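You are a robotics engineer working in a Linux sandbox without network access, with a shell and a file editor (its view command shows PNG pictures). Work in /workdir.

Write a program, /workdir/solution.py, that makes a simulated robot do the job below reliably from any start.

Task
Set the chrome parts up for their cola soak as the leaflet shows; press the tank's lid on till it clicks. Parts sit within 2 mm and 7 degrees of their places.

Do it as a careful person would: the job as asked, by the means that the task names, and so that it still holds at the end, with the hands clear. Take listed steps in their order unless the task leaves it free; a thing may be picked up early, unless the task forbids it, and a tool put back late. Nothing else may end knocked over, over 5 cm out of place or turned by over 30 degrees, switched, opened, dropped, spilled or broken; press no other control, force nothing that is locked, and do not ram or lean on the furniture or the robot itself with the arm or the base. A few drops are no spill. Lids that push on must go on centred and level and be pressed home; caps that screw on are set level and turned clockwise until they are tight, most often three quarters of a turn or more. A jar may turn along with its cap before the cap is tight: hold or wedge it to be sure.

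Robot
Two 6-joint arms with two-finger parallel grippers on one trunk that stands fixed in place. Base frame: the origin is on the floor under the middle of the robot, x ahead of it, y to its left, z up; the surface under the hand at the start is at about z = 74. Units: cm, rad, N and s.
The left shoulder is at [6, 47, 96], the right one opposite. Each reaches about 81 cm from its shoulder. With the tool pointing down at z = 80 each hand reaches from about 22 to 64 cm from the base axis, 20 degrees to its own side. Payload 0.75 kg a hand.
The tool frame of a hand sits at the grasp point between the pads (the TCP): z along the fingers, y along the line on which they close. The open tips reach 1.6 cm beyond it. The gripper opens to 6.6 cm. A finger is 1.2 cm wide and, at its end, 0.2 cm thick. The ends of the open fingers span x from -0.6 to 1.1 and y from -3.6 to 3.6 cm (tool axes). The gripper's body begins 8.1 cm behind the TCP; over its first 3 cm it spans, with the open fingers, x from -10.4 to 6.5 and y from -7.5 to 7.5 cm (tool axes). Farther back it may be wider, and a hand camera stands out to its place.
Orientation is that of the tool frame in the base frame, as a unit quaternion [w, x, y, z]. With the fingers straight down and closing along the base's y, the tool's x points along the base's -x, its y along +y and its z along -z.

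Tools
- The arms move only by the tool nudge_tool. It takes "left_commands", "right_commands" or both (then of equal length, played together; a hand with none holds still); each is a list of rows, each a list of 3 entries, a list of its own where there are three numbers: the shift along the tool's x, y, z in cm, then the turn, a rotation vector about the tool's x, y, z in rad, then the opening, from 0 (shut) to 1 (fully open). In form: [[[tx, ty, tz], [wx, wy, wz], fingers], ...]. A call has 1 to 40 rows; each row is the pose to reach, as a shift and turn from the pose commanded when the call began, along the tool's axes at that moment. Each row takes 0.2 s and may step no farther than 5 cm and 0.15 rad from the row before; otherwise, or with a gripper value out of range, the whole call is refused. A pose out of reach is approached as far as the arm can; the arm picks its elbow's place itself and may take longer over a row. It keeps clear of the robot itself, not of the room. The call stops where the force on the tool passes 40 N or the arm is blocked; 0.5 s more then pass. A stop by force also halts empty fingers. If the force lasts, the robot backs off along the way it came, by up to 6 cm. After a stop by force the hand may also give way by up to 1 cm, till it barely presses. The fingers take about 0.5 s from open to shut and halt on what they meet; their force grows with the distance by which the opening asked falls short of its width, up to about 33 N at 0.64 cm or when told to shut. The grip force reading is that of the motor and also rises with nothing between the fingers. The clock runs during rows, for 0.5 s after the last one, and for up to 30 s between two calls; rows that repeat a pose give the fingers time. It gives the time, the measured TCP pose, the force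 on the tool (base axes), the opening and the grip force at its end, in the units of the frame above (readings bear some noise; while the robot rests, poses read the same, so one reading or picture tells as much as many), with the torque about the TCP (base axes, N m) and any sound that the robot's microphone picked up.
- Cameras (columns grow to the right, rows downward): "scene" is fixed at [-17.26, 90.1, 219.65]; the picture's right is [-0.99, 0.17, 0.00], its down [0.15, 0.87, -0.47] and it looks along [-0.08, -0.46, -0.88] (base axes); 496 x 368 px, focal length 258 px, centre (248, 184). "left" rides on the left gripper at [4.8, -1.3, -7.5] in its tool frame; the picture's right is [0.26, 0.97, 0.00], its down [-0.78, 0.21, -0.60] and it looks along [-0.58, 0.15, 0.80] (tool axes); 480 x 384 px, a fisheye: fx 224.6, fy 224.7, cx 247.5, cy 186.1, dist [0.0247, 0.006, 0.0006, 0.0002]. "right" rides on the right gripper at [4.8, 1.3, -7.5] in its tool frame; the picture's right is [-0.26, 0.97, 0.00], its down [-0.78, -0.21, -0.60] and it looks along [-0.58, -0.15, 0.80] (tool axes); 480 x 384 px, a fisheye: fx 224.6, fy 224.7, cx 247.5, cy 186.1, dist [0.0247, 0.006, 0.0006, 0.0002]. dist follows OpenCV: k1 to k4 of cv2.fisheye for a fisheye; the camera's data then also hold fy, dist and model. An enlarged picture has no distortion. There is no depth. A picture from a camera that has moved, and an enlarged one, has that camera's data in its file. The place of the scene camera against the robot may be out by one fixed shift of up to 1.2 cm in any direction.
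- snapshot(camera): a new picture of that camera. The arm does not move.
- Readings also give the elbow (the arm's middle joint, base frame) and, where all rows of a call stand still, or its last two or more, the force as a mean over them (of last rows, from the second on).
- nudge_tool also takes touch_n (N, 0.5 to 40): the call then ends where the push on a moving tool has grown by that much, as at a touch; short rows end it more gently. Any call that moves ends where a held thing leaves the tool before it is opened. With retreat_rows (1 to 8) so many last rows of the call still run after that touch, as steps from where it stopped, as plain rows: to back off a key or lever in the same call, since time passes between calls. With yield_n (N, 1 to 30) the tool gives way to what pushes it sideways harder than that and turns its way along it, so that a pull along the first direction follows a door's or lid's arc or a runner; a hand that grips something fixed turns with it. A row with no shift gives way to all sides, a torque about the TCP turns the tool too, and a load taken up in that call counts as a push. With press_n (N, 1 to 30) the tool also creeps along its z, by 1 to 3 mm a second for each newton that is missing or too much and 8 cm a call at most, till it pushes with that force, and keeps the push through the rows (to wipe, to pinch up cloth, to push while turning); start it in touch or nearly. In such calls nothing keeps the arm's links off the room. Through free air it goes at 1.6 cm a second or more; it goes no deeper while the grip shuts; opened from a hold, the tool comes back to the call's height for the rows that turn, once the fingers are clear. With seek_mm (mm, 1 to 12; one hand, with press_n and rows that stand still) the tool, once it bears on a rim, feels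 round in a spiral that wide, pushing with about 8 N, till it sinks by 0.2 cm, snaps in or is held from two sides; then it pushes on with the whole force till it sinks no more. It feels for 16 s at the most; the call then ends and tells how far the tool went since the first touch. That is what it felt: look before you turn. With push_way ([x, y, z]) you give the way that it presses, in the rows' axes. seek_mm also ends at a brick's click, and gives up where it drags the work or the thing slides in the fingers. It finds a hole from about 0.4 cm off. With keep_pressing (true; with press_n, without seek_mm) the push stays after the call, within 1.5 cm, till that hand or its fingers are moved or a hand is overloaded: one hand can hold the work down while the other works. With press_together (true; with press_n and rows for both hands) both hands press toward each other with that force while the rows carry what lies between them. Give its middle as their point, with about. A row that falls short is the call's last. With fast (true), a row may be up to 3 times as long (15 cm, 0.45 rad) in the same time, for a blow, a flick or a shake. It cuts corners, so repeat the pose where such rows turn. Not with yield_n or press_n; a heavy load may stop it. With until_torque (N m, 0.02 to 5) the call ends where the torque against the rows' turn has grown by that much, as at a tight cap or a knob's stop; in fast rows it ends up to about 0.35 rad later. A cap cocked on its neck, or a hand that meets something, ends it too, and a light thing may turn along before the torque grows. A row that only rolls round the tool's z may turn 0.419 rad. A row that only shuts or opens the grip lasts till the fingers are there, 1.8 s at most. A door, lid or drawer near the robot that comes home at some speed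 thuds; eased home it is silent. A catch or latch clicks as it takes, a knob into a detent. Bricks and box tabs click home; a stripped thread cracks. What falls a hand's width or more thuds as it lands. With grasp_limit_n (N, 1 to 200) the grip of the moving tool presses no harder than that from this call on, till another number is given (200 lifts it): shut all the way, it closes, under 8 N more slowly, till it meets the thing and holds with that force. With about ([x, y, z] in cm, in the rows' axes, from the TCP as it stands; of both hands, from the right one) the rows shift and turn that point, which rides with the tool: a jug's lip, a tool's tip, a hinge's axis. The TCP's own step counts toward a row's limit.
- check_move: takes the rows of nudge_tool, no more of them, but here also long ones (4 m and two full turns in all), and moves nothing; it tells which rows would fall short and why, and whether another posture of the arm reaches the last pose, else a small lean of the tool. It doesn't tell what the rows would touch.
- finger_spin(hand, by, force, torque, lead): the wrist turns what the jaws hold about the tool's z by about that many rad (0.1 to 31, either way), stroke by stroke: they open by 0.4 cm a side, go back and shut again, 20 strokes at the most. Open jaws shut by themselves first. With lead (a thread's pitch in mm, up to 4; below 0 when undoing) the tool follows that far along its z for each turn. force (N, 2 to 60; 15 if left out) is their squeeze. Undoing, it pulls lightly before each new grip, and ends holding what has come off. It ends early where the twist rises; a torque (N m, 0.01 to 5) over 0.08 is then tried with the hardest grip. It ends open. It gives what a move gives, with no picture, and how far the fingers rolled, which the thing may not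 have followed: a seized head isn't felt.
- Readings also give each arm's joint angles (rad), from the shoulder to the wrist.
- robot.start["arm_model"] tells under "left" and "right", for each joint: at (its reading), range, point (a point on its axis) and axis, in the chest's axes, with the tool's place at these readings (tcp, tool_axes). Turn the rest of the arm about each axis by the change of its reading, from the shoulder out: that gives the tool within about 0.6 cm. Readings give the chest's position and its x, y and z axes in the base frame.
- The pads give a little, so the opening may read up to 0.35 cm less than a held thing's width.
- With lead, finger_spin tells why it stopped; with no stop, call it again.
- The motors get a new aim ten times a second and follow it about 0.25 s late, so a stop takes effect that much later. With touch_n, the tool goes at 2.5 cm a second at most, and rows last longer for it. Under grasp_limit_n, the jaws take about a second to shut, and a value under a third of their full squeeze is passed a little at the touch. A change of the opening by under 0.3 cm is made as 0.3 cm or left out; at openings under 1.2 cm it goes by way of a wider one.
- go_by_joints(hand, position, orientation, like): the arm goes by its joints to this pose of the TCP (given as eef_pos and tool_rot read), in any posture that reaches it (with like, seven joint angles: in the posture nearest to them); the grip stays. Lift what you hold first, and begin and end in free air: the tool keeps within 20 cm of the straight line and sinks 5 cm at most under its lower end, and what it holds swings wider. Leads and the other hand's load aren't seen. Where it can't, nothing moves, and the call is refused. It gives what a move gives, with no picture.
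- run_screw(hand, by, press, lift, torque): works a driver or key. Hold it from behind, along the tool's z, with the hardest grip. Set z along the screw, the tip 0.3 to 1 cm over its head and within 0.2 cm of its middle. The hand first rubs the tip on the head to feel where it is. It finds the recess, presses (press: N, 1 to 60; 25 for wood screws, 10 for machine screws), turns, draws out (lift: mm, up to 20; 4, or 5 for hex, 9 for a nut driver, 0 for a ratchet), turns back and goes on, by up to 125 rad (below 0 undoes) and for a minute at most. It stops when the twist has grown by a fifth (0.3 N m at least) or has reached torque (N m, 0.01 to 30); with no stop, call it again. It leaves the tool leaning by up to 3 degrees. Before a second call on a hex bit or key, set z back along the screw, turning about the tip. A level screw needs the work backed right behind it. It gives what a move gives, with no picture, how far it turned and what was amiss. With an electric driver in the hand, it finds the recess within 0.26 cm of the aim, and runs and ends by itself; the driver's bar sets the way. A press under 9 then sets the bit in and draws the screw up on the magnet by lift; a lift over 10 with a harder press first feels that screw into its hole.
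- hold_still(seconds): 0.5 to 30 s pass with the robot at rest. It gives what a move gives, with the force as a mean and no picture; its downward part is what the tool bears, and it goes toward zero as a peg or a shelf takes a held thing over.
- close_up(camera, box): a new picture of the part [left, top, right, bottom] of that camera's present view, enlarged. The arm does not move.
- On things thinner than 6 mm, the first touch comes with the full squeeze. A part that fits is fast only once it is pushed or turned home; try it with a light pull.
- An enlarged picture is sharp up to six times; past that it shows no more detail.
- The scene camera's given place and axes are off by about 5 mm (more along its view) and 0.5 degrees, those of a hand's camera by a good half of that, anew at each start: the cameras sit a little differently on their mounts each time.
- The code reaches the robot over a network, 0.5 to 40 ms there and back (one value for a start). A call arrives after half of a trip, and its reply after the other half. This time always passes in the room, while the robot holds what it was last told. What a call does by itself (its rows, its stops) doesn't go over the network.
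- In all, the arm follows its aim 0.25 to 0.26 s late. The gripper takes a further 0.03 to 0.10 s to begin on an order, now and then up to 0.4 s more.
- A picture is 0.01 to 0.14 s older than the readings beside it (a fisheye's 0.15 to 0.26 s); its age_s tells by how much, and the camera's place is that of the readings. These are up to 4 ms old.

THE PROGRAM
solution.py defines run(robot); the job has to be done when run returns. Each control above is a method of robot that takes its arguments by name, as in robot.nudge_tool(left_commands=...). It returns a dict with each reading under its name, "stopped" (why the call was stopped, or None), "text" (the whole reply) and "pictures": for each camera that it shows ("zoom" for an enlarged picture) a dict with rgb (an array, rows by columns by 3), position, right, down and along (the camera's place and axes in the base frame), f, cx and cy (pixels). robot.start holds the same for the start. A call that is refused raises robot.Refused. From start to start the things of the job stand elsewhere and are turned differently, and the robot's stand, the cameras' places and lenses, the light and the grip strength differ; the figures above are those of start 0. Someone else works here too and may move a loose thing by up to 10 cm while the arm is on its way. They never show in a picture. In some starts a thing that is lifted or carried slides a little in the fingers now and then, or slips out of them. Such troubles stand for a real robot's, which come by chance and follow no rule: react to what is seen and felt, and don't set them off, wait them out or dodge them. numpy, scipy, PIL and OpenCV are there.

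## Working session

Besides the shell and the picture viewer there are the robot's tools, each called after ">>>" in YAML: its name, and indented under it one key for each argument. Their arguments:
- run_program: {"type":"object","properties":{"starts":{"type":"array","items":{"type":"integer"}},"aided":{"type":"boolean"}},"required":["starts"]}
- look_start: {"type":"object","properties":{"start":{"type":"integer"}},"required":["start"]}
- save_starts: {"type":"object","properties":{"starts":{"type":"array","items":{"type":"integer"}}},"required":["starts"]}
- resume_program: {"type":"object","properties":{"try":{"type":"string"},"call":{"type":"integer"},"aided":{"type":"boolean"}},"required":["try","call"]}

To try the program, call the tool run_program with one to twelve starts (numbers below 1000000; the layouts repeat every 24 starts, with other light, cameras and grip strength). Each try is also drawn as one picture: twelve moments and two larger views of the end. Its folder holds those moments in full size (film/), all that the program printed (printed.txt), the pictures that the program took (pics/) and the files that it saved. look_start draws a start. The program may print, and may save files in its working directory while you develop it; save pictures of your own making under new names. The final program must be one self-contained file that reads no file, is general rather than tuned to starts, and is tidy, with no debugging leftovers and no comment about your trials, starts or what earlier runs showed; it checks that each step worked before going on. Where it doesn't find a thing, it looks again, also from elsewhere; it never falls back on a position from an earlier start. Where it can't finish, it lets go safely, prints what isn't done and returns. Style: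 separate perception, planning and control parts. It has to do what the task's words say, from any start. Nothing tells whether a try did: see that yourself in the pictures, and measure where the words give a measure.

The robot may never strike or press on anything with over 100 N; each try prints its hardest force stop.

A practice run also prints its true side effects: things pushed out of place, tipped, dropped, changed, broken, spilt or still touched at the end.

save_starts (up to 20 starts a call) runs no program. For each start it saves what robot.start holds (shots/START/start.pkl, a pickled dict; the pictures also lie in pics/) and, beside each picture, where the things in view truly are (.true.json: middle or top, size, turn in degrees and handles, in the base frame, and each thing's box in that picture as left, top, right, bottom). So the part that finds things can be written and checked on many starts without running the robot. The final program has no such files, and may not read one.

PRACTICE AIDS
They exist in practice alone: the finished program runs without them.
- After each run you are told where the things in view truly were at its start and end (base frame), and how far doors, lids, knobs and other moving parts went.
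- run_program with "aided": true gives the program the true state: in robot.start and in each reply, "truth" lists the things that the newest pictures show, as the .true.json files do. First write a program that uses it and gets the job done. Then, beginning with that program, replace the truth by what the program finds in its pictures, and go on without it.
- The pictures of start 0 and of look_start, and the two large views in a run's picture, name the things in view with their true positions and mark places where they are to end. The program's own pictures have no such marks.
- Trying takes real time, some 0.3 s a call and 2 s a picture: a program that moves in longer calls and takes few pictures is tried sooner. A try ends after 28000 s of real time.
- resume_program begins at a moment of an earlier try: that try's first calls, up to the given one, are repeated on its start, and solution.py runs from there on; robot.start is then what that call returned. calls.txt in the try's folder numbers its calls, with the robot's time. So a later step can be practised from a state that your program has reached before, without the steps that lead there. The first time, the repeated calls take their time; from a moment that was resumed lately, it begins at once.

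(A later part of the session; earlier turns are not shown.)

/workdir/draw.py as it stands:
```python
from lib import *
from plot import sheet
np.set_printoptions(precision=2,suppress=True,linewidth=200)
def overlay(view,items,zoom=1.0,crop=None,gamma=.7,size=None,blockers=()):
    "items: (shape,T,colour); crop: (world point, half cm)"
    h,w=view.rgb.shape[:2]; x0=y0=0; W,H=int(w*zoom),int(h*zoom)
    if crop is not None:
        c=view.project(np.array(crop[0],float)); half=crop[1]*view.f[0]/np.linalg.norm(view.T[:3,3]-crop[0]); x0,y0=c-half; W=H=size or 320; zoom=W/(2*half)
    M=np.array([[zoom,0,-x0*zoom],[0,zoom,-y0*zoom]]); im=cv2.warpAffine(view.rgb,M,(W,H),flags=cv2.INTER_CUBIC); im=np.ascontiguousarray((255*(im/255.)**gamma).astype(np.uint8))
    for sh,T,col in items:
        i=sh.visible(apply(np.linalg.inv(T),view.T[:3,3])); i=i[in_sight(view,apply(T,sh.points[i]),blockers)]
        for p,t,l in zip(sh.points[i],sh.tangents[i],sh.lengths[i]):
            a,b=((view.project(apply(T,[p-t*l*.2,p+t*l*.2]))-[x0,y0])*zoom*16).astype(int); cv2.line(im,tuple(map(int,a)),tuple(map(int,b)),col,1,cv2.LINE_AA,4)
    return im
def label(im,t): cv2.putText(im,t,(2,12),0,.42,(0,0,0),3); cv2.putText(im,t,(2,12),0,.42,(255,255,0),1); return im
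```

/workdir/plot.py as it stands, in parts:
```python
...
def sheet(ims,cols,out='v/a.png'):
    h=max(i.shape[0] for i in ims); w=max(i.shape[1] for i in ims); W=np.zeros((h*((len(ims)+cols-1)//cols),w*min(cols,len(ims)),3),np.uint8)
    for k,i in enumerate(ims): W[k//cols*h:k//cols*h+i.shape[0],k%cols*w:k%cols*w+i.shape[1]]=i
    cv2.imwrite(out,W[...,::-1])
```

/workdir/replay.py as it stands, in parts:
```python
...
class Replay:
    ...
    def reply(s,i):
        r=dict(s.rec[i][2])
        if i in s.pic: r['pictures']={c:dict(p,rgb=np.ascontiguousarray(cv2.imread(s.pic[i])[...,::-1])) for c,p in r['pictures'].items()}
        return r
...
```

```bash
cd /workdir; cat src/80* src/90*
```

```text
# ======================================================================================
# Control: picking, carrying and fitting
# ======================================================================================

HOOK = 0.55  # how far the lid's low corner hangs over the tank's rim when its neighbours touch


def tool_for(thing, T, height=0.0):
    """The tool's pose that puts the held thing so high over T."""
    return raised(T, height) @ inv(thing.local)


def weights_for(thing):
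    """How much each error of a held thing's pose counts: three shifts and three turns."""
    radius = thing.kind.body.radius
    return np.array([1, 1, 0.4, 4, 4, 0.8 * radius * bool(thing.kind.period) + 0.5])


class Hands:
    """The skills of the two arms, each checked by the cameras and the readings."""

    def __init__(self, arms, eyes, room):
        self.arms, self.eyes, self.room = arms, eyes, room

    def travel(self, arm, goal):
        for other in self.arms:
            if other is not arm:
                other.park()
        vias = self.room.route(arm, goal)
        stopped = arm.line(vias[0]) if vias[0][2, 3] > arm.T[2, 3] + 0.5 else None
        stopped = stopped or arm.follow([arm.cal.joints(via) for via in vias[1:]])
        if stopped:
            raise Trouble(f'the {arm.side} arm was stopped on its way: {stopped}')
        arm.line(goal)

    def look_at(self, thing):
        """A view of a thing from above, by the arm that has the better one."""
        _, arm, tool = viewpoint(self.arms, thing)
        self.travel(arm, tool)
        return arm, self.eyes.view(arm)

    def check_grip(self, arm, thing):
        if abs(arm.opening - thing.width + 0.1) > min(0.55, 0.5 * thing.width + 0.1):
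            raise Trouble(f'the fingers stand at {arm.opening:.1f} cm and do not hold the {thing.kind.name}', thing)

    def close_on(self, arm, thing, grip, way):
        """Brings the fingers round a thing from the given side and shuts them."""
        tool = thing.T @ grip.T
        arm.grip(approach_gap(grip))
        arm.line(shifted(tool, 2.8 * way))
        arm.settle(shifted(tool, 2.8 * way), 0.25, 2)
        arm.settle(tool, 0.14, 4, np.array([1, 1, 0.8, 2, 2, 3]))
        if np.linalg.norm(arm.T[:3, 3] - tool[:3, 3]) > 0.45:
            raise Trouble(f'the fingers did not get round the {thing.kind.name}')
        arm.relax()
        arm.grip(0)
        thing.width = grip.width
        self.check_grip(arm, thing)
        thing.ride(arm)
        thing.seat, thing.local = None, shifted(thing.local, -Y * apply(thing.local @ grip.T, PINCH)[1])

    def withdraw(self, arm, gap, way=UP):
        """Opens the fingers that far and draws the hand away."""
        arm.relax()
        arm.grip(np.clip(gap, 1.3, FULL_OPENING))
        tool = arm.T
        arm.close_in(shifted(tool, 2.0 * way), np.array([1, 1, 0.4, 2, 2, 3]))
        arm.line(shifted(tool, (HOVER + 1.5) * way))
        arm.grip(FULL_OPENING)

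    def release(self, arm, thing, host=None):
        """Lets a thing go, with the fingers as wide as there is room for."""
        thing.ride(host)
        gaps = [gap for gap in thing.width + np.array([0.8, 1.2, 1.6])
                if self.room.gaps(hand_parts(arm.T, gap)[:2], [thing]).min() > 0.25]
        self.withdraw(arm, max(gaps, default=thing.width + RELEASE))

    def pick(self, plan):
        arm, thing = plan.arm, plan.thing
        if plan.offer:
            return self.hand_over(plan)
        thing.T = plan.poses[0]
        self.travel(arm, raised(thing.T @ plan.grip.T, HOVER))
        self.eyes.standing(arm, self.eyes.view(arm), thing)
        self.close_on(arm, thing, plan.grip, UP)

    def hand_over(self, plan):
        giver, taker, thing = plan.offer.arm, plan.arm, plan.thing
        self.pick(plan.offer)
        self.travel(giver, tool_for(thing, plan.poses[0]))
        self.regard(giver, thing)
        tool = thing.T @ plan.grip.T
        taker.swing(tool @ pose(-13 * UP))
        taker.line(tool @ pose(-HOVER * UP))
        self.eyes.offered(taker, self.eyes.view(taker), thing)
        self.close_on(taker, thing, plan.grip, -tool[:3, 2])
        self.withdraw(giver, plan.offer.grip.width + 2 * RELEASE, -giver.T[:3, 2])
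        giver.park()
        self.regard(taker, thing)

    def regard(self, arm, thing, host=None):
        """Looks how a thing sits in the fingers, and where its host is."""
        self.check_grip(arm, thing)
        view = self.eyes.view(arm)
        self.eyes.held(arm, view, thing)
        if thing.kind is lid_kind and host:
            self.eyes.through_lid(arm, view)
        elif host:
            self.eyes.standing(arm, view, host, 0.15)

    def best_goal(self, arm, thing, goals, extra=0.0):
        """Of some poses for the held thing, the one that suits its present grip best."""
        plan = cheapest(Access(self.room, arm, thing, goals, False, [Grip(inv(thing.local), thing.width)], extra))
        if plan is None:
            raise Trouble(f'the {thing.kind.name} cannot be set down as it is held')
        return plan.poses[0]

    def let_down(self, arm, thing, goal):
        """Lowers the held thing till the ground bears it, and lets it go."""
        weights = weights_for(thing) * [0.5, 0.5, 1, 1, 1, 0.3]
        arm.settle(tool_for(thing, goal, 0.5), 0.1, 3, weights)
        arm.sink(tool_for(thing, goal), weights, force=3)
        self.release(arm, thing)
        thing.T = pose(np.r_[thing.T[:2, 3], goal[2, 3]], goal[:3, :3])

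    def move(self, plan):
        """Takes a thing to another place on the ground."""
        arm, thing, goal = plan.arm, plan.thing, plan.poses[1]
        self.pick(plan)
        self.travel(arm, tool_for(thing, goal, 1.5))
        self.regard(arm, thing)
        self.let_down(arm, thing, goal)
        self.eyes.standing(arm, self.eyes.view(arm), thing)

    def put_away(self, arm, thing):
        """Sets what a hand still holds down at the nearest free place that its grip allows."""
        self.check_grip(arm, thing)
        places, costs = free_places(self.room, thing, thing.kind.rest_at(thing.T))
        goal = self.best_goal(arm, thing, (places[:, None] @ thing.kind.turns).reshape(-1, 4, 4),
                              np.repeat(costs, len(thing.kind.turns)))
        self.travel(arm, tool_for(thing, goal, 1.5))
        self.let_down(arm, thing, goal)

    def drag(self, tank, station):
        plan = best_of(cheapest(Access(self.room, arm, tank, [tank.T], True),
                                Access(self.room, arm, tank, [station], False)) for arm in self.arms)
        if plan is None:
            raise Trouble('the tank is out of reach')
        arm = plan.arm
        self.pick(plan)
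        arm.line(raised(arm.T, 0.4))
        arm.line(tool_for(tank, station, 0.4), 0.8)
        arm.line(tool_for(tank, station))
        self.release(arm, tank)
        tank.T = levelled(tank.T, BOARD_Z)
        self.eyes.standing(*self.look_at(tank), tank, 0.5)

    def lower(self, arm, tool, weights):
        """Goes straight down through free air in exact steps."""
        drop = arm.T[2, 3] - tool[2, 3]
        for height in np.linspace(drop, 0, int(abs(drop) / 2.2) + 2)[1:]:
            arm.close_in(raised(tool, height), weights)

    def bring_over(self, arm, thing, seat):
        """Brings the held thing to just over its seat; returns its goal in the host's frame."""
        host = self.room.one(seat.host_kind)
        goal = inv(host.T) @ self.best_goal(arm, thing, seat.poses(host.T))
        if np.linalg.norm(thing.T[:3, 3] - (host.T @ goal)[:3, 3]) > 0.6:
            hover = max(seat.depth + 2.5, BOARD_Z + TANK_TOP + 1.3 - (host.T @ goal)[2, 3])
            self.travel(arm, tool_for(thing, host.T @ goal, hover))
            self.regard(arm, thing, None if thing.kind is rack_kind else host)
            arm.settle(tool_for(thing, host.T @ goal, hover), 0.2, 2, weights_for(thing))
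            self.lower(arm, tool_for(thing, host.T @ goal, seat.depth + 1), weights_for(thing))
        return goal

    def enter(self, arm, thing, host, goal, depth):
        """Lines the held thing up over a goal on its host and lets it down as far as it goes."""
        weights = weights_for(thing)
        arm.settle(tool_for(thing, host.T @ goal, depth + 0.45), 0.1, 4, weights)
        self.regard(arm, thing, host)
        arm.settle(tool_for(thing, host.T @ goal, depth + 0.35), 0.06, 4, weights)
        arm.sink(tool_for(thing, host.T @ goal), weights)

    def insert(self, arm, thing, seat, offset=(0, 0, 0)):
        """Lets the held thing into its seat; where it lands on an edge, it is tried a little to each side."""
        host, goal = self.room.one(seat.host_kind), shifted(self.bring_over(arm, thing, seat), offset)
        for x, y in 0.07 * np.array([(0, 0), (0, 0), (0, 1), (0, -1), (1, 0), (-1, 0), (0, 0)]):
            self.enter(arm, thing, host, shifted(goal, (x, y, 0)), seat.depth)
            self.regard(arm, thing, host)
            if difference(thing.T, host.T @ goal)[2] < 0.25:
                return
        raise Trouble(f'the {thing.kind.name} does not go into its place')

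    def close_lid(self, arm, lid, seat):
        """The lid fits closely. So one corner is hung over the tank and drawn home; then the lid is levelled."""
        tank, goal, weights = self.room.one(tank_kind), self.bring_over(arm, lid, seat), weights_for(lid)
        arm.heard = ''
        for corner in np.array([(1, 1, 0), (-1, -1, 0), (1, -1, 0), (-1, 1, 0)]):
            leaning = moved(goal, np.r_[0.2 * corner, np.cross(UP, corner * HOOK / [16.4, 12.4, 1])])
            self.enter(arm, lid, tank, leaning, seat.depth + HOOK)
            for drawn in (0.12, 0.24, 0.33, 0.33):
                tool = tool_for(lid, tank.T @ shifted(leaning, -drawn * corner))
                arm.close_in(raised(tool, arm.T[2, 3] - tool[2, 3] - 0.05), weights, 2.5)
            level = tank.T @ goal
            level[:2, 3] = lid.T[:2, 3]
            arm.sink(tool_for(lid, level), weights)
            self.regard(arm, lid, tank)
            if difference(lid.T, tank.T @ goal)[2] < 0.5:
                return self.press_home(arm, lid)
        raise Trouble('the lid does not go over the tank')

    def press_home(self, arm, lid):
        """Presses the held lid down, harder and harder, till it clicks."""
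        tool = arm.T
        for push in range(6, 40, 4):
            arm.close_in(raised(tool, arm.T[2, 3] - tool[2, 3]), weights_for(lid), push)
            if 'click' in arm.heard or 'snap' in arm.heard:
                return
        raise Trouble('the lid did not click')


# ======================================================================================
# The job
# ======================================================================================

KINDS = [rack_kind, lid_kind, funnel_kind, tank_kind, stand_kind, rim_kind, rim_kind, grille_kind, bumper_kind]


class Job:
    """Works through the leaflet's steps; after a trouble it takes stock anew and goes on from there."""

    def __init__(self, robot):
        self.arms = [Arm(robot, side) for side in ('left', 'right')]
        self.room = Room()
        self.eyes = Eyes(robot, self.arms, self.room)
        self.hands = Hands(self.arms, self.eyes, self.room)
        self.station = None
        self.stuck = []
        self.sure = self.load_checked = False

    def open_seats(self):
        return [seat for seat in SEATS if all(thing.seat is not seat for thing in self.room.things)]

    def missing(self):
        kinds = list(KINDS)
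        for thing in self.room.things:
            kinds.remove(thing.kind)
        return kinds

    def confirmed(self, thing):
        """Whether a close look bears out a newly found thing."""
        try:
            self.eyes.standing(*self.hands.look_at(thing), thing, 0.35)
        except Trouble:
            self.room.forget(thing)
        return thing in self.room.things

    def take_stock(self):
        room, views, refuted = self.room, self.eyes.survey(), []
        self.eyes.recheck(views)
        for attempt in range(5):
            if set(self.missing()) <= {stand_kind}:
                break
            if attempt in (2, 4):
                views += self.eyes.survey()
            found = detect(views, room.board, self.missing(), room.things, refuted)
            room.things += found
            refuted += [thing for thing in found if thing.kind.colour == 'grey' and not self.confirmed(thing)]
        tank, funnel = room.one(tank_kind), room.one(funnel_kind)
        if tank is None:
            raise Trouble('the tank is not to be seen')
        if tank.T[0, 1] < 0 and not room.load(tank):
            tank.T = tank.T @ pose(rotation=rot_z(np.pi))
        if not room.one(stand_kind) and funnel and funnel.loose and tilt_of(funnel.T) < 0.3:
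            room.things.append(Thing(stand_kind, levelled(funnel.T, room.board.ground(*funnel.T[:2, 3]))))
            funnel.carrier, funnel.local, funnel.seat = room.things[-1], STAND_SEAT.local, STAND_SEAT
        self.sure, self.load_checked = True, False

    def aside(self, thing, station):
        """A plan that moves a thing out of the way: upright if that can be done, else as it lies."""
        for rest in (np.eye(3), thing.kind.rest_at(thing.T)):
            if plan := direct_plan(self.room, self.arms, thing, *parking_places(self.room, self.arms, thing, station, rest)):
                return plan

    def bring_tank(self):
        """Moves one thing out of the tank's way, or, when the way is free, draws the tank to its station."""
        tank = self.room.one(tank_kind)
        station, blocking = plan_station(self.room, self.arms, self.stuck)
        if not np.allclose(station, tank.T):
            while blocking:
                plan = best_of(self.aside(thing, station) for thing in blocking)
                if plan is None:
                    self.stuck += blocking
                    return
                self.hands.move(plan)
                blocking.remove(plan.thing)
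            self.hands.drag(tank, station)
        self.station, self.stuck = tank.T, []

    def make_room(self, things):
        """Moves whatever stands next to things that no hand can get at."""
        room, tank = self.room, self.room.one(tank_kind)
        near = [(gap_between(thing.kind.body, thing.T, other.kind.body, other.T), other) for thing in things
                for other in room.things if other is not thing and other.loose and other.kind.grips]
        for gap, other in sorted(near, key=lambda pair: pair[0]):
            if gap < 4 and other is tank:
                self.station, self.stuck = None, list(things)
                return
            if gap < 4 and (plan := self.aside(other, tank.T)):
                return self.hands.move(plan)
        raise Trouble(f'no hand can bring the {things[0].kind.name} to its place')

    def advance(self, seat):
        """Seats a part, or first moves it or its neighbours so that this can be done."""
        room, arms = self.room, self.arms
        things = [thing for thing in room.things if thing.kind is seat.kind and thing.loose]
        if not things:
            raise Trouble(f'the {seat.kind.name} is not to be seen')
        for planner in (direct_plan, handover_plan):
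            plan = best_of(planner(room, arms, thing, seat.poses(room.one(seat.host_kind).T)) for thing in things)
            detour = None if plan and plan.cost < 3 else best_of(
                planner(room, arms, thing, *parking_places(room, arms, thing, room.one(tank_kind).T)) for thing in things)
            if detour and not (plan and plan.cost < detour.cost + DETOUR):
                return self.hands.move(detour)
            if plan:
                self.hands.pick(plan)
                return self.seat_held(plan.arm, plan.thing, seat)
        self.make_room(things)

    def seat_held(self, arm, thing, seat, offset=(0, 0, 0)):
        host = self.room.one(seat.host_kind)
        if thing.kind is lid_kind:
            self.hands.close_lid(arm, thing, seat)
        else:
            self.hands.insert(arm, thing, seat, offset)
        self.hands.release(arm, thing, host)
        thing.seat = seat
        thing.local = min(seat.local @ thing.kind.turns, key=lambda T: np.linalg.norm(difference(T, thing.local)))
        view = self.eyes.view(arm)
        if thing.kind is lid_kind:
            self.eyes.through_lid(arm, view)
        else:
            self.eyes.standing(arm, view, host, 0.15)
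        self.eyes.standing(arm, view, thing, 0.15)

    def check_load(self):
        """Looks from above at the rack and its parts; the rack has play in the tank, so it is centred anew."""
        tank, rack = self.room.one(tank_kind), self.room.one(rack_kind)
        offset = np.zeros(3)
        for attempt, allowed in enumerate((0.09, 0.09, 0.1, 0.11, 0.13, 0.15)):
            arm, view = self.hands.look_at(tank)
            for thing in [tank, rack] + self.room.load(rack):
                self.eyes.standing(arm, view, thing, 0.15)
            if np.linalg.norm(rack.local[:2, 3]) < allowed and abs(yaw_of(rack.local)) < 2.5 * DEG:
                self.load_checked = True
                return
            plan = direct_plan(self.room, self.arms, rack, SEATS[0].poses(tank.T))
            if plan is None:
                break
            offset[:2] -= 0.6 * rack.local[:2, 3] * (attempt > 0)
            self.hands.pick(plan)
            self.seat_held(plan.arm, rack, SEATS[0], offset.clip(-0.15, 0.15))
        raise Trouble('the rack does not sit in the middle of the tank')

    def next_step(self):
        seat = self.open_seats()[0]
        if not self.sure:
            self.take_stock()
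        elif self.station is None or np.linalg.norm(difference(self.room.one(tank_kind).T, self.station)) > 2.5:
            self.bring_tank()
        elif seat.kind is lid_kind and not self.load_checked:
            self.check_load()
        else:
            self.advance(seat)

    def let_go(self, lost):
        """Frees the hands after a trouble and forgets what is not where it was."""
        for arm in self.arms:
            for thing in [thing for thing in self.room.things if thing.carrier is arm]:
                try:
                    if thing.kind is tank_kind:
                        self.hands.release(arm, thing)
                    elif thing.kind is rack_kind and self.room.load(thing):
                        self.hands.release(arm, thing, self.room.one(tank_kind))
                        thing.seat = SEATS[0]
                    else:
                        self.hands.put_away(arm, thing)
                except Trouble:
                    self.room.forget(thing)
            if arm.gap < FULL_OPENING:
                self.hands.withdraw(arm, arm.opening + RELEASE)
        if lost and not self.room.load(lost):
            self.room.forget(lost)

    def run(self):
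        troubles = 0
        for _ in range(80):
            if not self.open_seats() or troubles == 7:
                break
            try:
                self.next_step()
            except Trouble as trouble:
                print('Trouble:', trouble)
                troubles, self.sure = troubles + 1, False
                self.let_go(trouble.lost)
        for arm in self.arms:
            arm.park()
        for seat in self.open_seats():
            print('Not done:', seat.name)


def run(robot):
    Job(robot).run()
```

```bash
cd /workdir; cat dev.py t_a.py; cat lg.sh sel.sh fx.py replay.py; cat ed.py build.py
```

```text
# ---- dev instrumentation
import pickle,time
np.set_printoptions(precision=2,suppress=True,linewidth=200)
LOG=open('log.txt','w'); REC=[]; CROPS=[]
_print=print
def log(*a): _print(f'[{len(REC)}]',*a,file=LOG,flush=True)
def fmt(d): return '(%.1f %.1f %.1f mm; %.1f %.1f %.1f deg)'%tuple(np.asarray(d)*np.r_[10,10,10,57.3,57.3,57.3])
class Rec:
    def __init__(s,r): s.r=r; s.start=r.start; s.Refused=r.Refused; s.truth=r.start.get('truth')
    def __getattr__(s,n):
        def f(**k):
            try: rep=getattr(s.r,n)(**k)
            except s.r.Refused as e: log('REFUSED',n,str(e)[:200]); REC.append((n,k,None)); raise
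            REC.append((n,k,{a:(b if a!='pictures' else {c:{x:y for x,y in p.items() if x!='rgb'} for c,p in b.items()}) for a,b in rep.items()}))
            if rep.get('truth'): s.truth=rep['truth']
            if rep.get('stopped'): log('STOP',n,rep['stopped'])
            for l in rep['text'].split('\n'):
                if any(w in l for w in('sound','heard','click','thud','short')): log('TEXT',l[:200])
            return rep
        return f
def overlay_(view,sh,T,blockers,text,size=300):
    uv=view.project(apply(T,sh.corners)); c=(uv.max(0)+uv.min(0))/2; half=min(np.ptp(uv,axis=0).max()*.6+4,260); z=size/(2*half); o=c-half
    im=cv2.warpAffine(view.rgb,np.array([[z,0,-o[0]*z],[0,z,-o[1]*z]]),(size,size),flags=cv2.INTER_LINEAR); im=np.ascontiguousarray((255*(im/255.)**.7).astype(np.uint8))
    i=sh.visible(apply(inv(T),view.T[:3,3])); i=i[in_sight(view,apply(T,sh.points[i]),blockers)]
    for p in (view.project(apply(T,sh.points[i]))-o)*z: cv2.circle(im,(int(p[0]+.5),int(p[1]+.5)),0,(255,0,255),-1)
    cv2.putText(im,text,(2,12),0,.42,(0,0,0),3); cv2.putText(im,text,(2,12),0,.42,(255,255,0),1); return im
_fit=fit_shape; _efit=Eyes.fit; CUR=[None]
def fit_shape(shape,guess,views,spread,blockers=(),starts=4):
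    f=_fit(shape,guess,views,spread,blockers,starts)
    if CUR[0]:
        t=f'{CUR[0]} q{f.quality:.2f}'; log('fit',t,'seen %.0f'%f.seen,fmt(difference(f.T,guess))); CROPS.append(overlay_(views[0],shape,f.T,blockers,f'{len(REC)} {t}'))
    return f
def efit(self,arm,view,thing,*a,**k):
    CUR[0]=thing.kind.name+(' held' if isinstance(thing.carrier,Arm) else '')
    try: return _efit(self,arm,view,thing,*a,**k)
    finally: CUR[0]=None
Eyes.fit=efit
_anchor=anchor
def anchor(cal,shot,origin):
    b=cal.camera(shot.q); ok=_anchor(cal,shot,origin)
    if tuple(origin)!=(0,0): log('anchor',ok,fmt(difference(cal.camera(shot.q),b)))
    return ok
def traced(cls,n,show=lambda *a:''):
    g=getattr(cls,n)
    def f(self,*a,**k):
        log(n,*[getattr(getattr(x,'kind',0),'name',None) or getattr(x,'side',None) or ('%s %s %.1f tilt %.0f'%(x.arm.side,x.thing.kind.name,x.cost,180-tilt_of(x.poses[0]@x.grip.T)/DEG) if isinstance(x,Plan) else '') for x in a]); r=g(self,*a,**k); t=show(self,a,r)
        if t: log(' ->',n,t)
        return r
    setattr(cls,n,f)
for n in('pick','move','put_away','hand_over','drag','insert','close_lid','release'): traced(Hands,n)
for n in('take_stock','bring_tank','check_load','make_room'): traced(Job,n)
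_settle=Arm.settle
def settle(self,T,*a):
    n=len(REC); r=_settle(self,T,*a); log('settle',len(REC)-n,'%.2f'%r,fmt(difference(self.T,T))); return r
Arm.settle=settle
def finish(robot):
    pickle.dump(dict(rec=REC,start=robot.start),open('rec.pkl','wb'))
    for k in range(0,len(CROPS),24):
        c=CROPS[k:k+24]; c=c+[0*c[0]]*(-len(c)%6); cv2.imwrite(f'fits{k//24}.jpg',np.vstack([np.hstack(c[i:i+6]) for i in range(0,len(c),6)])[...,::-1])
_sink=Arm.sink
def sink(self,T,*a,**k):
    self.trace=T; r=_sink(self,T,*a,**k); self.trace=None; log('sunk %.2f'%(self.T[2,3]-T[2,3]),' | '.join(TR)); TR.clear(); return r
Arm.sink=sink; Arm.trace=None; TR=[]
_step=Arm.step
def step(self,goal,way,push=None):
    r=_step(self,goal,way,push)
    if self.trace is None and push: log('pushed',fmt(difference(self.T,self.cal.tool(goal))),'z %.2f'%self.T[2,3],self.force)
    if self.trace is not None: TR.append('%.1f %.1f %.1f'%tuple(10*difference(self.T,self.trace)[:3])+(' p%.1f F%.0f'%(push,self.force[2]) if push else ''))
    return r
Arm.step=step
import io,base64,zlib
def _named(): return {('SEATS',i):s for i,s in enumerate(SEATS)}|{'STAND_SEAT':STAND_SEAT}|{k:v for k,v in globals().items() if isinstance(v,(Kind,Shape)) or (isinstance(v,type) and v.__module__==Kind.__module__)}
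def checkpoint(state,robot):
    ids={id(v):k for k,v in _named().items()}; ids[id(robot)]='robot'
    class P(pickle.Pickler):
        def persistent_id(s,o): return ids.get(id(o))
    b=io.BytesIO(); P(b).dump((len(REC),{k:v for k,v in robot.start.items()},state)); open(f'ck{len(REC)}.pkl','wb').write(b.getvalue()); log('CHECKPOINT')
def restore(robot):
    names=_named()|{'robot':robot}
    class U(pickle.Unpickler):
        def persistent_load(s,k): return names[k]
    n,start,state=U(io.BytesIO(zlib.decompress(base64.b64decode(CK)))).load(); robot.start=start; REC.extend([('',{},None)]*n)
    S={s.name:s for s in SEATS+[STAND_SEAT]}
    for a in state.arms: a.__dict__.setdefault('heard','')
    for t in state.room.things: t.seat=t.seat and S[t.seat.name]
    if getattr(state,'held',0): state.held=(*state.held[:2],S[state.held[2].name])
    return state
_ph=Hands.press_home
def press_home(self,arm,lid):
    arm.trace=self.room.one(tank_kind).T@pose((0,0,LID_SEAT))@inv(lid.local); arm.trace=pose(arm.T[:3,3]-lid.T[:3,3]+apply(self.room.one(tank_kind).T,(0,0,LID_SEAT)))
    try: return _ph(self,arm,lid)
    finally: arm.trace=None; log('pressed',' | '.join(TR)); TR.clear()
Hands.press_home=press_home
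FITS=[]
_fit2=fit_shape
def fit_shape(shape,guess,views,spread,blockers=(),starts=4):
    f=_fit2(shape,guess,views,spread,blockers,starts)
    if CUR[0]:
        nm={id(v):k for k,v in globals().items() if isinstance(v,Shape)}; v=views[0]
        FITS.append(dict(n=len(REC),name=CUR[0],guess=guess,spread=spread,T=f.T,q=f.quality,cam=v.T,zoom=v.dist is None,blockers=[(nm[id(s)],T,m) for s,T,m in list(blockers)+v.blockers]))
    return f
_finish=finish
def finish(robot):
    pickle.dump(FITS,open('fits.pkl','wb')); _finish(robot)
_ns=Job.next_step
def next_step(self):
    if getattr(self,'held',None): h,self.held=self.held,None; _sh(self,*h)
    else: _ns(self)
    log('STATE',' '.join('%s(%.2f %.2f %.2f %.0f/%.0f)'%(t.kind.name[-3:],*t.local[:3,3],yaw_of(t.local)/DEG,tilt_of(t.local)/DEG) for t in self.room.things if t.seat or self.station is None)); checkpoint(self,self.eyes.robot)
Job.next_step=next_step
_sh=Job.seat_held
def seat_held(self,*h):
    self.held=h; checkpoint(self,self.eyes.robot); self.held=None; _sh(self,*h)
Job.seat_held=seat_held
_ts=Job.take_stock
def take_stock(self):
    checkpoint(self,self.eyes.robot); _ts(self); log('STOCK',' '.join('%s(%.1f %.1f %.1f %.0f/%.0f)'%(t.kind.name[-3:],*t.middle,yaw_of(t.T)/DEG,tilt_of(t.T)/DEG) for t in self.room.things))
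Job.take_stock=take_stock
def run(robot):
    robot=Rec(robot)
    try: (restore(robot) if CK else Job(robot)).run()
    finally: finish(robot)
#!/bin/sh
# short log: lg.sh RUN
grep -v -e anchor -e CHECK -e '\] fit' -e '\] settle' -e pushed -e '\] sunk' -e release -e STATE runs/$1/log.txt | cut -c1-${2:-170}
#!/bin/sh
awk -v a=$2 -v b=$3 '{n=substr($1,2)+0} n>=a&&n<=b' runs/$1/log.txt | grep -v -e CHECK -e 'anchor True' | cut -c1-${4:-200}
# fx.py RUN pattern [a b]: crops of the fits whose log line matches
import sys,re,cv2,numpy as np
from plot import sheet
d='runs/'+sys.argv[1]; L=[l for l in open(d+'/log.txt') if re.match(r'\[\d+\] fit ',l)]; a,b=map(int,sys.argv[3:5]) if sys.argv[3:] else (0,1e9); ims=[]; last=None
for k,l in enumerate(L):
    n=int(l[1:l.index(']')])
    if re.search(sys.argv[2],l) and a<=n<=b and l[:20]!=last:
        last=l[:20]; im=cv2.imread(f'{d}/fits{k//24}.jpg')[...,::-1]; i,j=divmod(k%24,6); ims.append(im[i*300:i*300+300,j*300:j*300+300])
print(len(ims)); sheet(ims[:24],6)
from draw import *
import pickle,glob,re,time,lib
from layouts import things
class End(Exception): pass
Arm.heard=""
class Replay:
    class Refused(Exception): pass
    def __init__(s,d):
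        s.d=d; D=pickle.load(open(d+'/rec.pkl','rb')); s.rec=D['rec']; s.start=D['start']; s.i=0
        s.files=sorted(glob.glob(d+'/pics/*.png')); s.files=[f for f in s.files if not f.split('/')[-1].startswith('000')]
        s.files.sort(key=lambda f:int(f.split('/')[-1].split('_')[0])); s.pic={}; k=0
        for i,(n,_,r) in enumerate(s.rec):
            if r and r.get('pictures'): s.pic[i]=s.files[k] if k<len(s.files) else None; k+=1
    def reply(s,i):
        r=dict(s.rec[i][2])
        if i in s.pic: r['pictures']={c:dict(p,rgb=np.ascontiguousarray(cv2.imread(s.pic[i])[...,::-1])) for c,p in r['pictures'].items()}
        return r
    def __getattr__(s,n):
        def f(**k):
            while s.i<len(s.rec) and s.rec[s.i][0]!=n: s.i+=1
            if s.i>=len(s.rec): raise End
            s.i+=1
            if s.rec[s.i-1][2] is None: raise s.Refused()
            return s.reply(s.i-1)
        return f
def first_survey(d):
    R=Replay(d); arms=[Arm(R,x) for x in('left','right')]; shots={a:[] for a in arms}; seen=[]
    for i,(n,k,r) in enumerate(R.rec):
        if n=='snapshot':
            a=arms[k['camera']=='right']
            if len(seen)==14 or (seen and seen[-1]=='right' and a.side=='left'): break
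            a.read(R.rec[i-1][2]); shots[a].append(Shot(R.reply(i)['pictures'][a.side],a.q,a.opening)); seen.append(a.side)
    origin,views=calibrate(arms,shots); B=Board(views,origin); [B.mute(v) for v in views]
    tr=[t for t in things(int(re.search(r'start(\d+)',d)[1])%24) if 'size' in t]; yc=[t for t in tr if t['name'].endswith('tank')][0]['centre'][1]
    return arms,B,views,tr,wrap(origin-[39.8,yc],10)
def load_ck(d,n):
    "the job at a checkpoint, with a Replay as its robot"
    R=Replay(d); names=dict(vars(lib),robot=R)
    class U(pickle.Unpickler):
        def persistent_load(s,k): return names[k] if isinstance(k,str) else names[k[0]][k[1]]
    _,_,job=U(open(f'{d}/ck{n}.pkl','rb')).load(); R.i=n; return job,R
def fmt(d): return '(%.1f %.1f %.1f mm; %.1f %.1f %.1f deg)'%tuple(np.asarray(d)*np.r_[10,10,10,57.3,57.3,57.3])
def views_of(job,R,a,b):
    "yields (call,arm,view) for each snapshot"
    for i in range(a,b):
        n,k,r=R.rec[i]
        if r and 'left_joint angles' in r and n not in('snapshot','close_up'):
            for x in job.arms: x.read(r)
        if n=='snapshot':
            arm=job.arms[k['camera']=='right']; shot=Shot(R.reply(i)['pictures'][arm.side],arm.q,arm.opening); c=arm.cal.camera(arm.q); ok=anchor(arm.cal,shot,job.room.board.origin); v=shot.view(arm.cal); job.room.board.mute(v); v.ok=ok; v.fix=difference(v.T,c); yield i+1,arm,v
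def sub(f,a,b):
    f='/workdir/src/'+[x for x in __import__('os').listdir('/workdir/src') if x.startswith(f)][0] if f[:2].isdigit() else f
    s=open(f).read(); assert s.count(a)==1,(f,a,s.count(a)); open(f,'w').write(s.replace(a,b))
def between(f,a,b,new):
    f='/workdir/src/'+[x for x in __import__('os').listdir('/workdir/src') if x.startswith(f)][0] if f[:2].isdigit() else f
    s=open(f).read(); assert s.count(a)==1,(f,a,s.count(a)); i=s.index(a); j=s.index(b,i+1) if b else len(s); open(f,'w').write(s[:i]+new+s[j:])
import glob,sys,zlib,base64
parts=sorted(glob.glob('/workdir/src/*.py'))
lib=''.join(open(p).read() for p in parts)
open('/workdir/lib.py','w').write(lib)
ck=[f for f in sys.argv[1:] if f.endswith('.pkl')]; dev=[f for f in sys.argv[1:] if f.endswith('.py')]
tail='\nCK=%r\n'%(base64.b64encode(zlib.compress(open(ck[0],'rb').read())) if ck else None) if dev else ''
open('/workdir/solution.py','w').write(lib+''.join('\n\n'+open(f).read() for f in dev)+tail)
```

```bash
cd /workdir; cat tune.py off.py p1.py layouts.py; ls runs/026_start2 | head -30; du -sh runs; df -h . | tail -1
```

```text
from draw import *
def total(shape,cases,blur):
    s=w=0
    for c in cases:
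        e=Edges(shape,c['T'],c['views'],np.eye(6)*np.r_[[.03]*3,[1e-4]*3],c.get('blockers',())); s+=e.score(np.zeros(6),blur); w+=e.weights.sum()
    return s/w
def tune(make,par,cases,sweeps=3,step=.04,fixed=(),after=None):
    par=dict(par)
    for it in range(sweeps):
        sh=make(**par)
        for c in cases: c['fit']=fit_shape(sh,c['guess'],c['views'],c['spread'],c.get('blockers',())); c['T']=c['fit'].T
        if after: after(cases)
        blur=.06*.6**it
        for k in par:
            if k in fixed: continue
            ds=np.array([-3,-2,-1,0,1,2,3])*step*.7**it; sc=[]
            for d in ds:
                try: sc.append(total(make(**{**par,k:par[k]+d}),cases,blur))
                except Exception as e: sc.append(0)
            sc=np.array(sc)-1e-4*abs(ds)/step; i=int(np.argmax(sc)); d=ds[i]
            if 0<i<6: d+=(ds[1]-ds[0])*.5*(sc[i-1]-sc[i+1])/(sc[i-1]-2*sc[i]+sc[i+1])
            par[k]=round(float(par[k]+d),3)
        print(it,par,'q',np.round(np.percentile([c['fit'].quality for c in cases],[0,50,100]),2),flush=True)
    return par
from draw import *
from layouts import things
import pickle,time
KINDS={k.name.split()[-1]:k for k in (tank_kind,rack_kind,lid_kind,stand_kind,funnel_kind,rim_kind,grille_kind,bumper_kind)}
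class FakeArm:
    def __init__(s,st,side):
        s.side=side; s.kin=Kinematics(st['arm_model'][side],np.array([0,0,96.])); s.cal=Calibration(s.kin,side); s.gap=6.6; s.lens=st['pictures'][side]; s.sign=1 if side=='left' else -1; s.q=np.array(st[side+'_joint angles'])[JOINTS]
    @property
    def T(s): return s.cal.tool(s.q)
def true_room(s,tr=None,off=(0,0)):
    tr=tr or things(s); b=[t for t in things(s) if t['name'].endswith('tank')][0]
    B=Board.__new__(Board); B.near=37.8+off[0]; B.left=b['centre'][1]+36+off[1]; B.right=B.left-72
    room=Room(); room.board=B
    for t in tr:
        k=KINDS.get(t['name'].split()[-1])
        if not k: continue
        R=rot_z(t['yaw']*DEG)
        if t['tilt']>40: R=R@(rot_y(63*DEG) if k is funnel_kind else ON_SIDE)
        T=shifted(resting(k.body,R),[t['centre'][0]+off[0],t['centre'][1]+off[1],0])
        room.things.append(Thing(k,raised(T,t['foot_top_z'][0]) if t['tilt']<1 else B.rested(k.body,raised(T,74.6))))
    return room
def fake_arms(s):
    st=pickle.load(open(f'shots/{s}/start.pkl','rb')); return [FakeArm(st,x) for x in('left','right')]
def map_room(room,title='',S=5):
    im=np.full((55*S,95*S,3),255,np.uint8); px=lambda P:np.c_[(48-P[:,1])*S,(76-P[:,0])*S].astype(np.int32); B=room.board
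    cv2.polylines(im,[px(np.array([[B.near,B.left],[76,B.left],[76,B.right],[B.near,B.right]]))],True,(0,160,0))
    for t in room.things:
        col={'rack':(230,180,0),'lid':(0,0,255),'funnel':(255,0,0),'tank':(0,150,150),'rim':(0,0,0),'grille':(200,0,200),'bumper':(120,70,0)}.get(t.kind.name,(200,160,100))
        cv2.polylines(im,[cv2.convexHull(px(apply(t.T,t.kind.body.corners)))],True,col,1 if tilt_of(t.T)<.6 else 2)
    return label(im,title)
if __name__=='__main__': sheet([map_room(true_room(s),str(s),4) for s in range(24)],5)
from off import *
import sys
P=lambda p:'%s%.1f'%(p.arm.side[0],p.cost)+('(handover %s %s)'%(p.offer.arm.side[0],p.poses[0][:3,3].round()) if p.offer else '')
class FH:
    def __init__(s,out): s.out=out
    def move(s,p): s.out.append('>%s %s(%.0f,%.0f)'%(p.thing.kind.name[:3],P(p),*p.poses[1][:2,3])); p.thing.T=p.poses[1]; p.thing.seat=None; p.thing.ride(None)
    def drag(s,tank,st): s.out.append('st(%.0f,%.0f,%.0f) |'%(*st[:2,3],yaw_of(st)/DEG+90)); tank.T=st
    def pick(s,p): s.out.append('%s %s'%(p.thing.kind.name[:3],P(p))); s.last=p
def fake_job(s,room=None):
    job=Job.__new__(Job); job.room=room or true_room(s); job.arms=fake_arms(s); job.out=[]; job.hands=FH(job.out); job.station=None; job.stuck=[]; job.sure=job.load_checked=True
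    tank=job.room.one(tank_kind)
    if tank.T[0,1]<0: tank.T=tank.T@pose(rotation=rot_z(np.pi))
    def sh(arm,t,seat): t.ride(job.room.one(seat.host_kind)); t.local=seat.local; t.seat=seat
    job.seat_held=sh; return job
def sim(s,job=None):
    job=job or fake_job(s); t0=time.time()
    try:
        for _ in range(25):
            if not job.open_seats(): break
            job.next_step()
        else: job.out.append('LOOP')
    except Trouble as e: job.out.append('TROUBLE '+str(e))
    print(s,*job.out,'%.0fs'%(time.time()-t0),flush=True)
if __name__=='__main__':
    for s in map(int,sys.argv[1:]) if sys.argv[1:] else range(24): sim(s)
import json,pickle,glob,numpy as np,cv2
def things(s):
    out={}
    for f in glob.glob(f'/workdir/shots/{s}/pics/*.true.json'):
        for x in json.load(open(f))['things']: out[(x['name'],tuple(x['centre']))]=x
    out=list(out.values())
    if not any(t['name'].endswith('tank') for t in out):
        y=[t for t in out if t['name'].endswith('stand')][0]['centre'][1]+21.5
        out.append(dict(name='glass soak tank',centre=[57.8,y,77.7],size=[16.4,12.4,6.2],yaw=-90.,tilt=0,foot_top_z=[74.6,80.8]))
    return out
if __name__=='__main__':
    W=np.full((4*300,6*320,3),255,np.uint8)
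    for s in range(24):
        t=things(s); st=pickle.load(open(f'shots/{s}/start.pkl','rb'))
        ox,oy=(s%6)*320+160,(s//6)*300+330
        def px(x,y): return (int(ox-y*3.2),int(oy-x*3.2))
        txt=[]
        for x in t:
            n=x['name'].split()[-1]
            if 'size' not in x or 'yaw' not in x: continue
            c,sn=np.cos(np.radians(x['yaw'])),np.sin(np.radians(x['yaw'])); a,b=x['size'][0]/2,x['size'][1]/2
            P=[px(x['centre'][0]+c*u-sn*v,x['centre'][1]+sn*u+c*v) for u,v in((a,b),(-a,b),(-a,-b),(a,-b))]
            col={'rack':(0,200,230),'lid':(255,0,0),'funnel':(0,0,255),'tank':(100,150,100),'board':(0,160,0),'rim':(0,0,0),'grille':(200,0,200),'bumper':(0,100,200),'stand':(100,160,200)}.get(n,(180,180,180))
            cv2.polylines(W,[np.array(P)],True,col,2 if x.get('tilt',0)>20 else 1)
            if n in('rack','grille','bumper'): cv2.line(W,px(*x['centre'][:2]),px(x['centre'][0]+sn*3,x['centre'][1]-c*3),col,1)
            if x.get('tilt',0)>0 and n!='leaflet': txt.append(f"{n} t{x['tilt']} z{x['centre'][2]}")
            if n=='tank': txt.append(f"tank {x['centre']} {x['yaw']}")
        for sh in (47,-47): cv2.ellipse(W,px(6,sh),(int(58*3.2),)*2,0,270 if sh>0 else 200,340 if sh>0 else 270,(200,200,200),1)
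        cv2.putText(W,str(s),(ox-150,oy-300),0,0.7,(0,0,0),2)
        print(s,txt,st['left_eef_pos'],st['right_eef_pos'],st['pictures']['scene']['position'],st['pictures']['scene']['f'],st['pictures']['left']['f'],st['chest position'])
    cv2.imwrite('v/a.png',W)
calls.txt
ck0.pkl
ck154.pkl
ck166.pkl
ck198.pkl
ck211.pkl
ck256.pkl
ck268.pkl
ck308.pkl
ck320.pkl
ck462.pkl
ck508.pkl
ck518.pkl
ck556.pkl
ck567.pkl
ck603.pkl
ck623.pkl
ck657.pkl
ck66.pkl
ck671.pkl
ck767.pkl
ck813.pkl
ck823.pkl
ck834.pkl
ck942.pkl
ck954.pkl
ck988.pkl
film
film.png
fits.pkl
2.1G	runs
/dev/vda        252G  3.5G   78G   5% /
```

```bash
cd /workdir; ./sel.sh 026_start2 557 660 230; cat draw.py plot.py | head -60
```

```text
[561] fit bumper q0.39 seen 61 (-2.9 0.3 0.1 mm; -0.1 0.4 -0.1 deg)
[563] settle 0 0.13 (0.4 -1.0 1.4 mm; -0.1 -0.2 -0.3 deg)
[565] settle 2 0.09 (0.7 0.4 -0.4 mm; 0.8 0.0 0.1 deg)
[567] insert left bumper bumper 
[572] fit bumper held q0.32 seen 44 (-1.1 -0.1 -0.5 mm; 0.9 2.8 0.0 deg)
[572] fit bumper held q0.35 seen 44 (-0.3 -2.2 2.0 mm; 1.3 3.0 0.4 deg)
[573] fit rack q0.59 seen 112 (0.3 0.0 1.1 mm; 0.2 0.0 -0.1 deg)
[574] settle 1 0.07 (0.3 0.1 1.5 mm; 0.1 0.3 -0.2 deg)
[578] settle 1 0.05 (0.3 -0.1 0.7 mm; -0.1 0.0 0.0 deg)
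[580] fit bumper held q0.41 seen 44 (1.0 -0.3 0.0 mm; 1.0 -1.5 1.0 deg)
[580] fit bumper held q0.45 seen 45 (1.2 -1.3 -0.3 mm; 4.0 -0.8 0.6 deg)
[580] fit rack q0.53 seen 73 (0.3 0.2 0.4 mm; -0.2 -0.3 -0.2 deg)
[584] settle 4 0.08 (-0.2 -0.6 0.7 mm; 0.2 0.4 -0.1 deg)
[592] sunk -0.21 1.1 -0.6 9.3 | -0.8 0.2 6.3 | -0.7 0.2 3.1 | -0.4 -0.3 0.5 | -0.0 -0.2 0.0 | 0.1 -0.3 -0.3 p2.6 F3 | -0.1 0.1 -2.0 p5.2 F6 | -0.0 0.0 -2.1 p3.2 F6
[594] fit bumper held q0.35 seen 39 (0.6 -1.7 0.4 mm; 0.1 -1.2 -0.2 deg)
[594] fit bumper held q0.35 seen 38 (0.1 -0.9 -0.3 mm; 2.9 0.3 -0.5 deg)
[594] fit rack q0.54 seen 74 (1.1 -0.4 0.4 mm; -0.2 -0.1 -0.4 deg)
[594] release left bumper rack
[602] fit rack q0.57 seen 112 (-0.9 0.6 0.6 mm; -0.0 -0.0 0.5 deg)
[603] fit bumper q0.36 seen 49 (-0.8 -0.9 0.2 mm; 0.0 0.3 -0.3 deg)
[603] STATE ack(0.17 -0.13 0.56 1/0) rim(4.74 0.01 0.41 0/0) rim(-4.72 0.00 0.41 -15/0) lle(0.02 3.66 0.40 0/0) per(0.07 -3.70 0.42 -0/0)
[603] check_load
[608] fit tank q0.69 seen 95 (-1.6 0.7 0.6 mm; -0.2 0.5 0.5 deg)
[609] fit rack q0.61 seen 140 (1.4 -0.6 0.2 mm; 0.1 -0.1 -0.4 deg)
[610] fit rim q0.77 seen 24 (-0.1 0.1 0.1 mm; -0.1 -0.0 -0.0 deg)
[611] fit rim q0.73 seen 24 (-0.4 -0.2 0.3 mm; 0.0 -0.1 -0.0 deg)
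[612] fit grille q0.65 seen 15 (-0.4 0.0 0.1 mm; -0.0 -0.0 -0.8 deg)
[613] fit bumper q0.36 seen 49 (0.6 -0.2 0.2 mm; -0.0 0.2 0.3 deg)
[613] pick left rack 0.2 tilt 13
[618] fit rack q0.62 seen 139 (-0.1 -0.1 0.1 mm; 0.1 -0.5 -0.0 deg)
[620] settle 0 0.21 (-1.5 0.8 -3.1 mm; 0.1 0.2 0.0 deg)
[621] settle 1 0.06 (0.5 0.0 0.5 mm; 0.3 -0.0 -0.1 deg)
[623] insert left rack rack 
[627] settle 4 0.09 (-0.2 0.1 -1.4 mm; 0.8 -0.5 0.2 deg)
[629] fit rack held q0.61 seen 77 (0.1 -0.5 0.1 mm; -0.4 -0.2 0.3 deg)
[629] fit rack held q0.61 seen 77 (0.1 -0.5 0.2 mm; -0.4 -0.2 0.3 deg)
[629] fit tank q0.60 seen 30 (-0.1 -0.4 -0.3 mm; 0.1 -0.2 0.1 deg)
[633] settle 4 0.05 (0.1 0.0 0.1 mm; -0.1 -0.6 0.2 deg)
[637] sunk 0.01 -1.0 0.5 2.5 | -0.7 1.3 0.5 | -0.5 1.1 0.3 | -0.2 0.9 0.1 p2.6 F5
[639] fit rack held q0.63 seen 79 (-0.1 -0.1 -0.1 mm; -0.4 0.1 -0.2 deg)
[639] fit rack held q0.63 seen 79 (-0.1 -0.1 -0.1 mm; -0.4 0.1 -0.2 deg)
[639] fit tank q0.58 seen 28 (0.1 0.5 0.1 mm; 0.2 -0.7 -0.1 deg)
[639] release left rack tank
[646] fit tank q0.73 seen 79 (0.2 -0.2 -0.2 mm; 0.3 0.3 0.0 deg)
[647] fit rack q0.59 seen 144 (-0.6 0.4 0.2 mm; -0.2 -0.2 -0.2 deg)
[652] fit tank q0.69 seen 94 (-0.3 0.1 0.5 mm; -0.5 0.5 0.1 deg)
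[653] fit rack q0.62 seen 152 (0.3 0.2 0.3 mm; 0.0 -0.1 -0.0 deg)
[654] fit rim q0.80 seen 24 (-0.4 -0.0 0.1 mm; -0.1 -0.0 0.0 deg)
[655] fit rim q0.75 seen 24 (0.7 0.0 0.2 mm; 0.0 -0.0 -0.0 deg)
[656] fit grille q0.66 seen 14 (-0.4 -0.3 0.1 mm; -0.0 -0.0 -0.2 deg)
[657] fit bumper q0.38 seen 49 (-0.6 -0.0 0.1 mm; -0.0 0.2 0.0 deg)
[657] STATE ack(-0.06 -0.03 0.53 -0/0) rim(4.72 -0.04 0.41 -0/0) rim(-4.70 0.03 0.42 -15/0) lle(0.04 3.58 0.41 -1/0) per(0.10 -3.70 0.41 -0/0)
[657] pick right lid 1.9 tilt 28
from lib import *
from plot import sheet
np.set_printoptions(precision=2,suppress=True,linewidth=200)
def overlay(view,items,zoom=1.0,crop=None,gamma=.7,size=None,blockers=()):
    "items: (shape,T,colour); crop: (world point, half cm)"
    h,w=view.rgb.shape[:2]; x0=y0=0; W,H=int(w*zoom),int(h*zoom)
    if crop is not None:
        c=view.project(np.array(crop[0],float)); half=crop[1]*view.f[0]/np.linalg.norm(view.T[:3,3]-crop[0]); x0,y0=c-half; W=H=size or 320; zoom=W/(2*half)
    M=np.array([[zoom,0,-x0*zoom],[0,zoom,-y0*zoom]]); im=cv2.warpAffine(view.rgb,M,(W,H),flags=cv2.INTER_CUBIC); im=np.ascontiguousarray((255*(im/255.)**gamma).astype(np.uint8))
    for sh,T,col in items:
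        i=sh.visible(apply(np.linalg.inv(T),view.T[:3,3])); i=i[in_sight(view,apply(T,sh.points[i]),blockers)]
        for p,t,l in zip(sh.points[i],sh.tangents[i],sh.lengths[i]):
            a,b=((view.project(apply(T,[p-t*l*.2,p+t*l*.2]))-[x0,y0])*zoom*16).astype(int); cv2.line(im,tuple(map(int,a)),tuple(map(int,b)),col,1,cv2.LINE_AA,4)
    return im
def label(im,t): cv2.putText(im,t,(2,12),0,.42,(0,0,0),3); cv2.putText(im,t,(2,12),0,.42,(255,255,0),1); return im
import numpy as np,cv2
def scat(x,y,c=None,title='',W=260,H=240,line=False):
    im=np.full((H,W,3),255,np.uint8); x=np.asarray(x,float);y=np.asarray(y,float); x0,x1,y0,y1=x.min(),x.max()+1e-9,y.min(),y.max()+1e-9
    f=lambda a,b:(int(30+(a-x0)/(x1-x0)*(W-40)),int(H-20-(b-y0)/(y1-y0)*(H-40)))
    cv2.line(im,f(0,y0),f(0,y1),(200,)*3); cv2.line(im,f(x0,0),f(x1,0),(200,)*3)
    for i,(a,b) in enumerate(zip(x,y)):
        cv2.circle(im,f(a,b),2,(0,0,0) if c is None or c[i]==0 else (255,0,0) if c[i]>0 else (0,0,255),-1)
        if line and i: cv2.line(im,f(x[i-1],y[i-1]),f(a,b),(0,150,0))
    for t,p in((f'{x0:.3g}',(25,H-5)),(f'{x1:.3g}',(W-40,H-5)),(f'{y0:.3g}',(0,H-22)),(f'{y1:.3g}',(0,22)),(title,(70,10))): cv2.putText(im,t,p,0,.35,(0,0,0))
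    return im
def sheet(ims,cols,out='v/a.png'):
    h=max(i.shape[0] for i in ims); w=max(i.shape[1] for i in ims); W=np.zeros((h*((len(ims)+cols-1)//cols),w*min(cols,len(ims)),3),np.uint8)
    for k,i in enumerate(ims): W[k//cols*h:k//cols*h+i.shape[0],k%cols*w:k%cols*w+i.shape[1]]=i
    cv2.imwrite(out,W[...,::-1])
```

```bash
cd /workdir; cat > q1.py <<'E'
import sys
from replay import *
# q1.py RUN n1 n2 ...: shows raw pictures at calls
R=Replay('runs/'+sys.argv[1]); ims=[]
for n in map(int,sys.argv[2:]):
    p=list(R.reply(n-1)['pictures'].values())[0]['rgb']; ims.append(label(cv2.resize((255*(p/255.)**.7).astype(np.uint8),(int(p.shape[1]*520/p.shape[0]),520),interpolation=cv2.INTER_CUBIC),str(n)))
sheet(ims,3)
E
python3 - <<'E'
from replay import *
R=Replay('runs/026_start2')
print([(i+1,n) for i,(n,k,r) in enumerate(R.rec) if 555<i<660 and n in('snapshot','close_up')])
E
python3 q1.py 026_start2 560 561 572 594 607 613
```

```text
[(560, 'snapshot'), (561, 'close_up'), (572, 'snapshot'), (573, 'close_up'), (580, 'snapshot'), (594, 'snapshot'), (601, 'snapshot'), (602, 'close_up'), (603, 'close_up'), (607, 'snapshot'), (608, 'close_up'), (609, 'close_up'), (610, 'close_up'), (611, 'close_up'), (612, 'close_up'), (613, 'close_up'), (617, 'snapshot'), (618, 'close_up'), (629, 'snapshot'), (639, 'snapshot'), (646, 'snapshot'), (647, 'close_up'), (651, 'snapshot'), (652, 'close_up'), (653, 'close_up'), (654, 'close_up'), (655, 'close_up'), (656, 'close_up'), (657, 'close_up')]
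```

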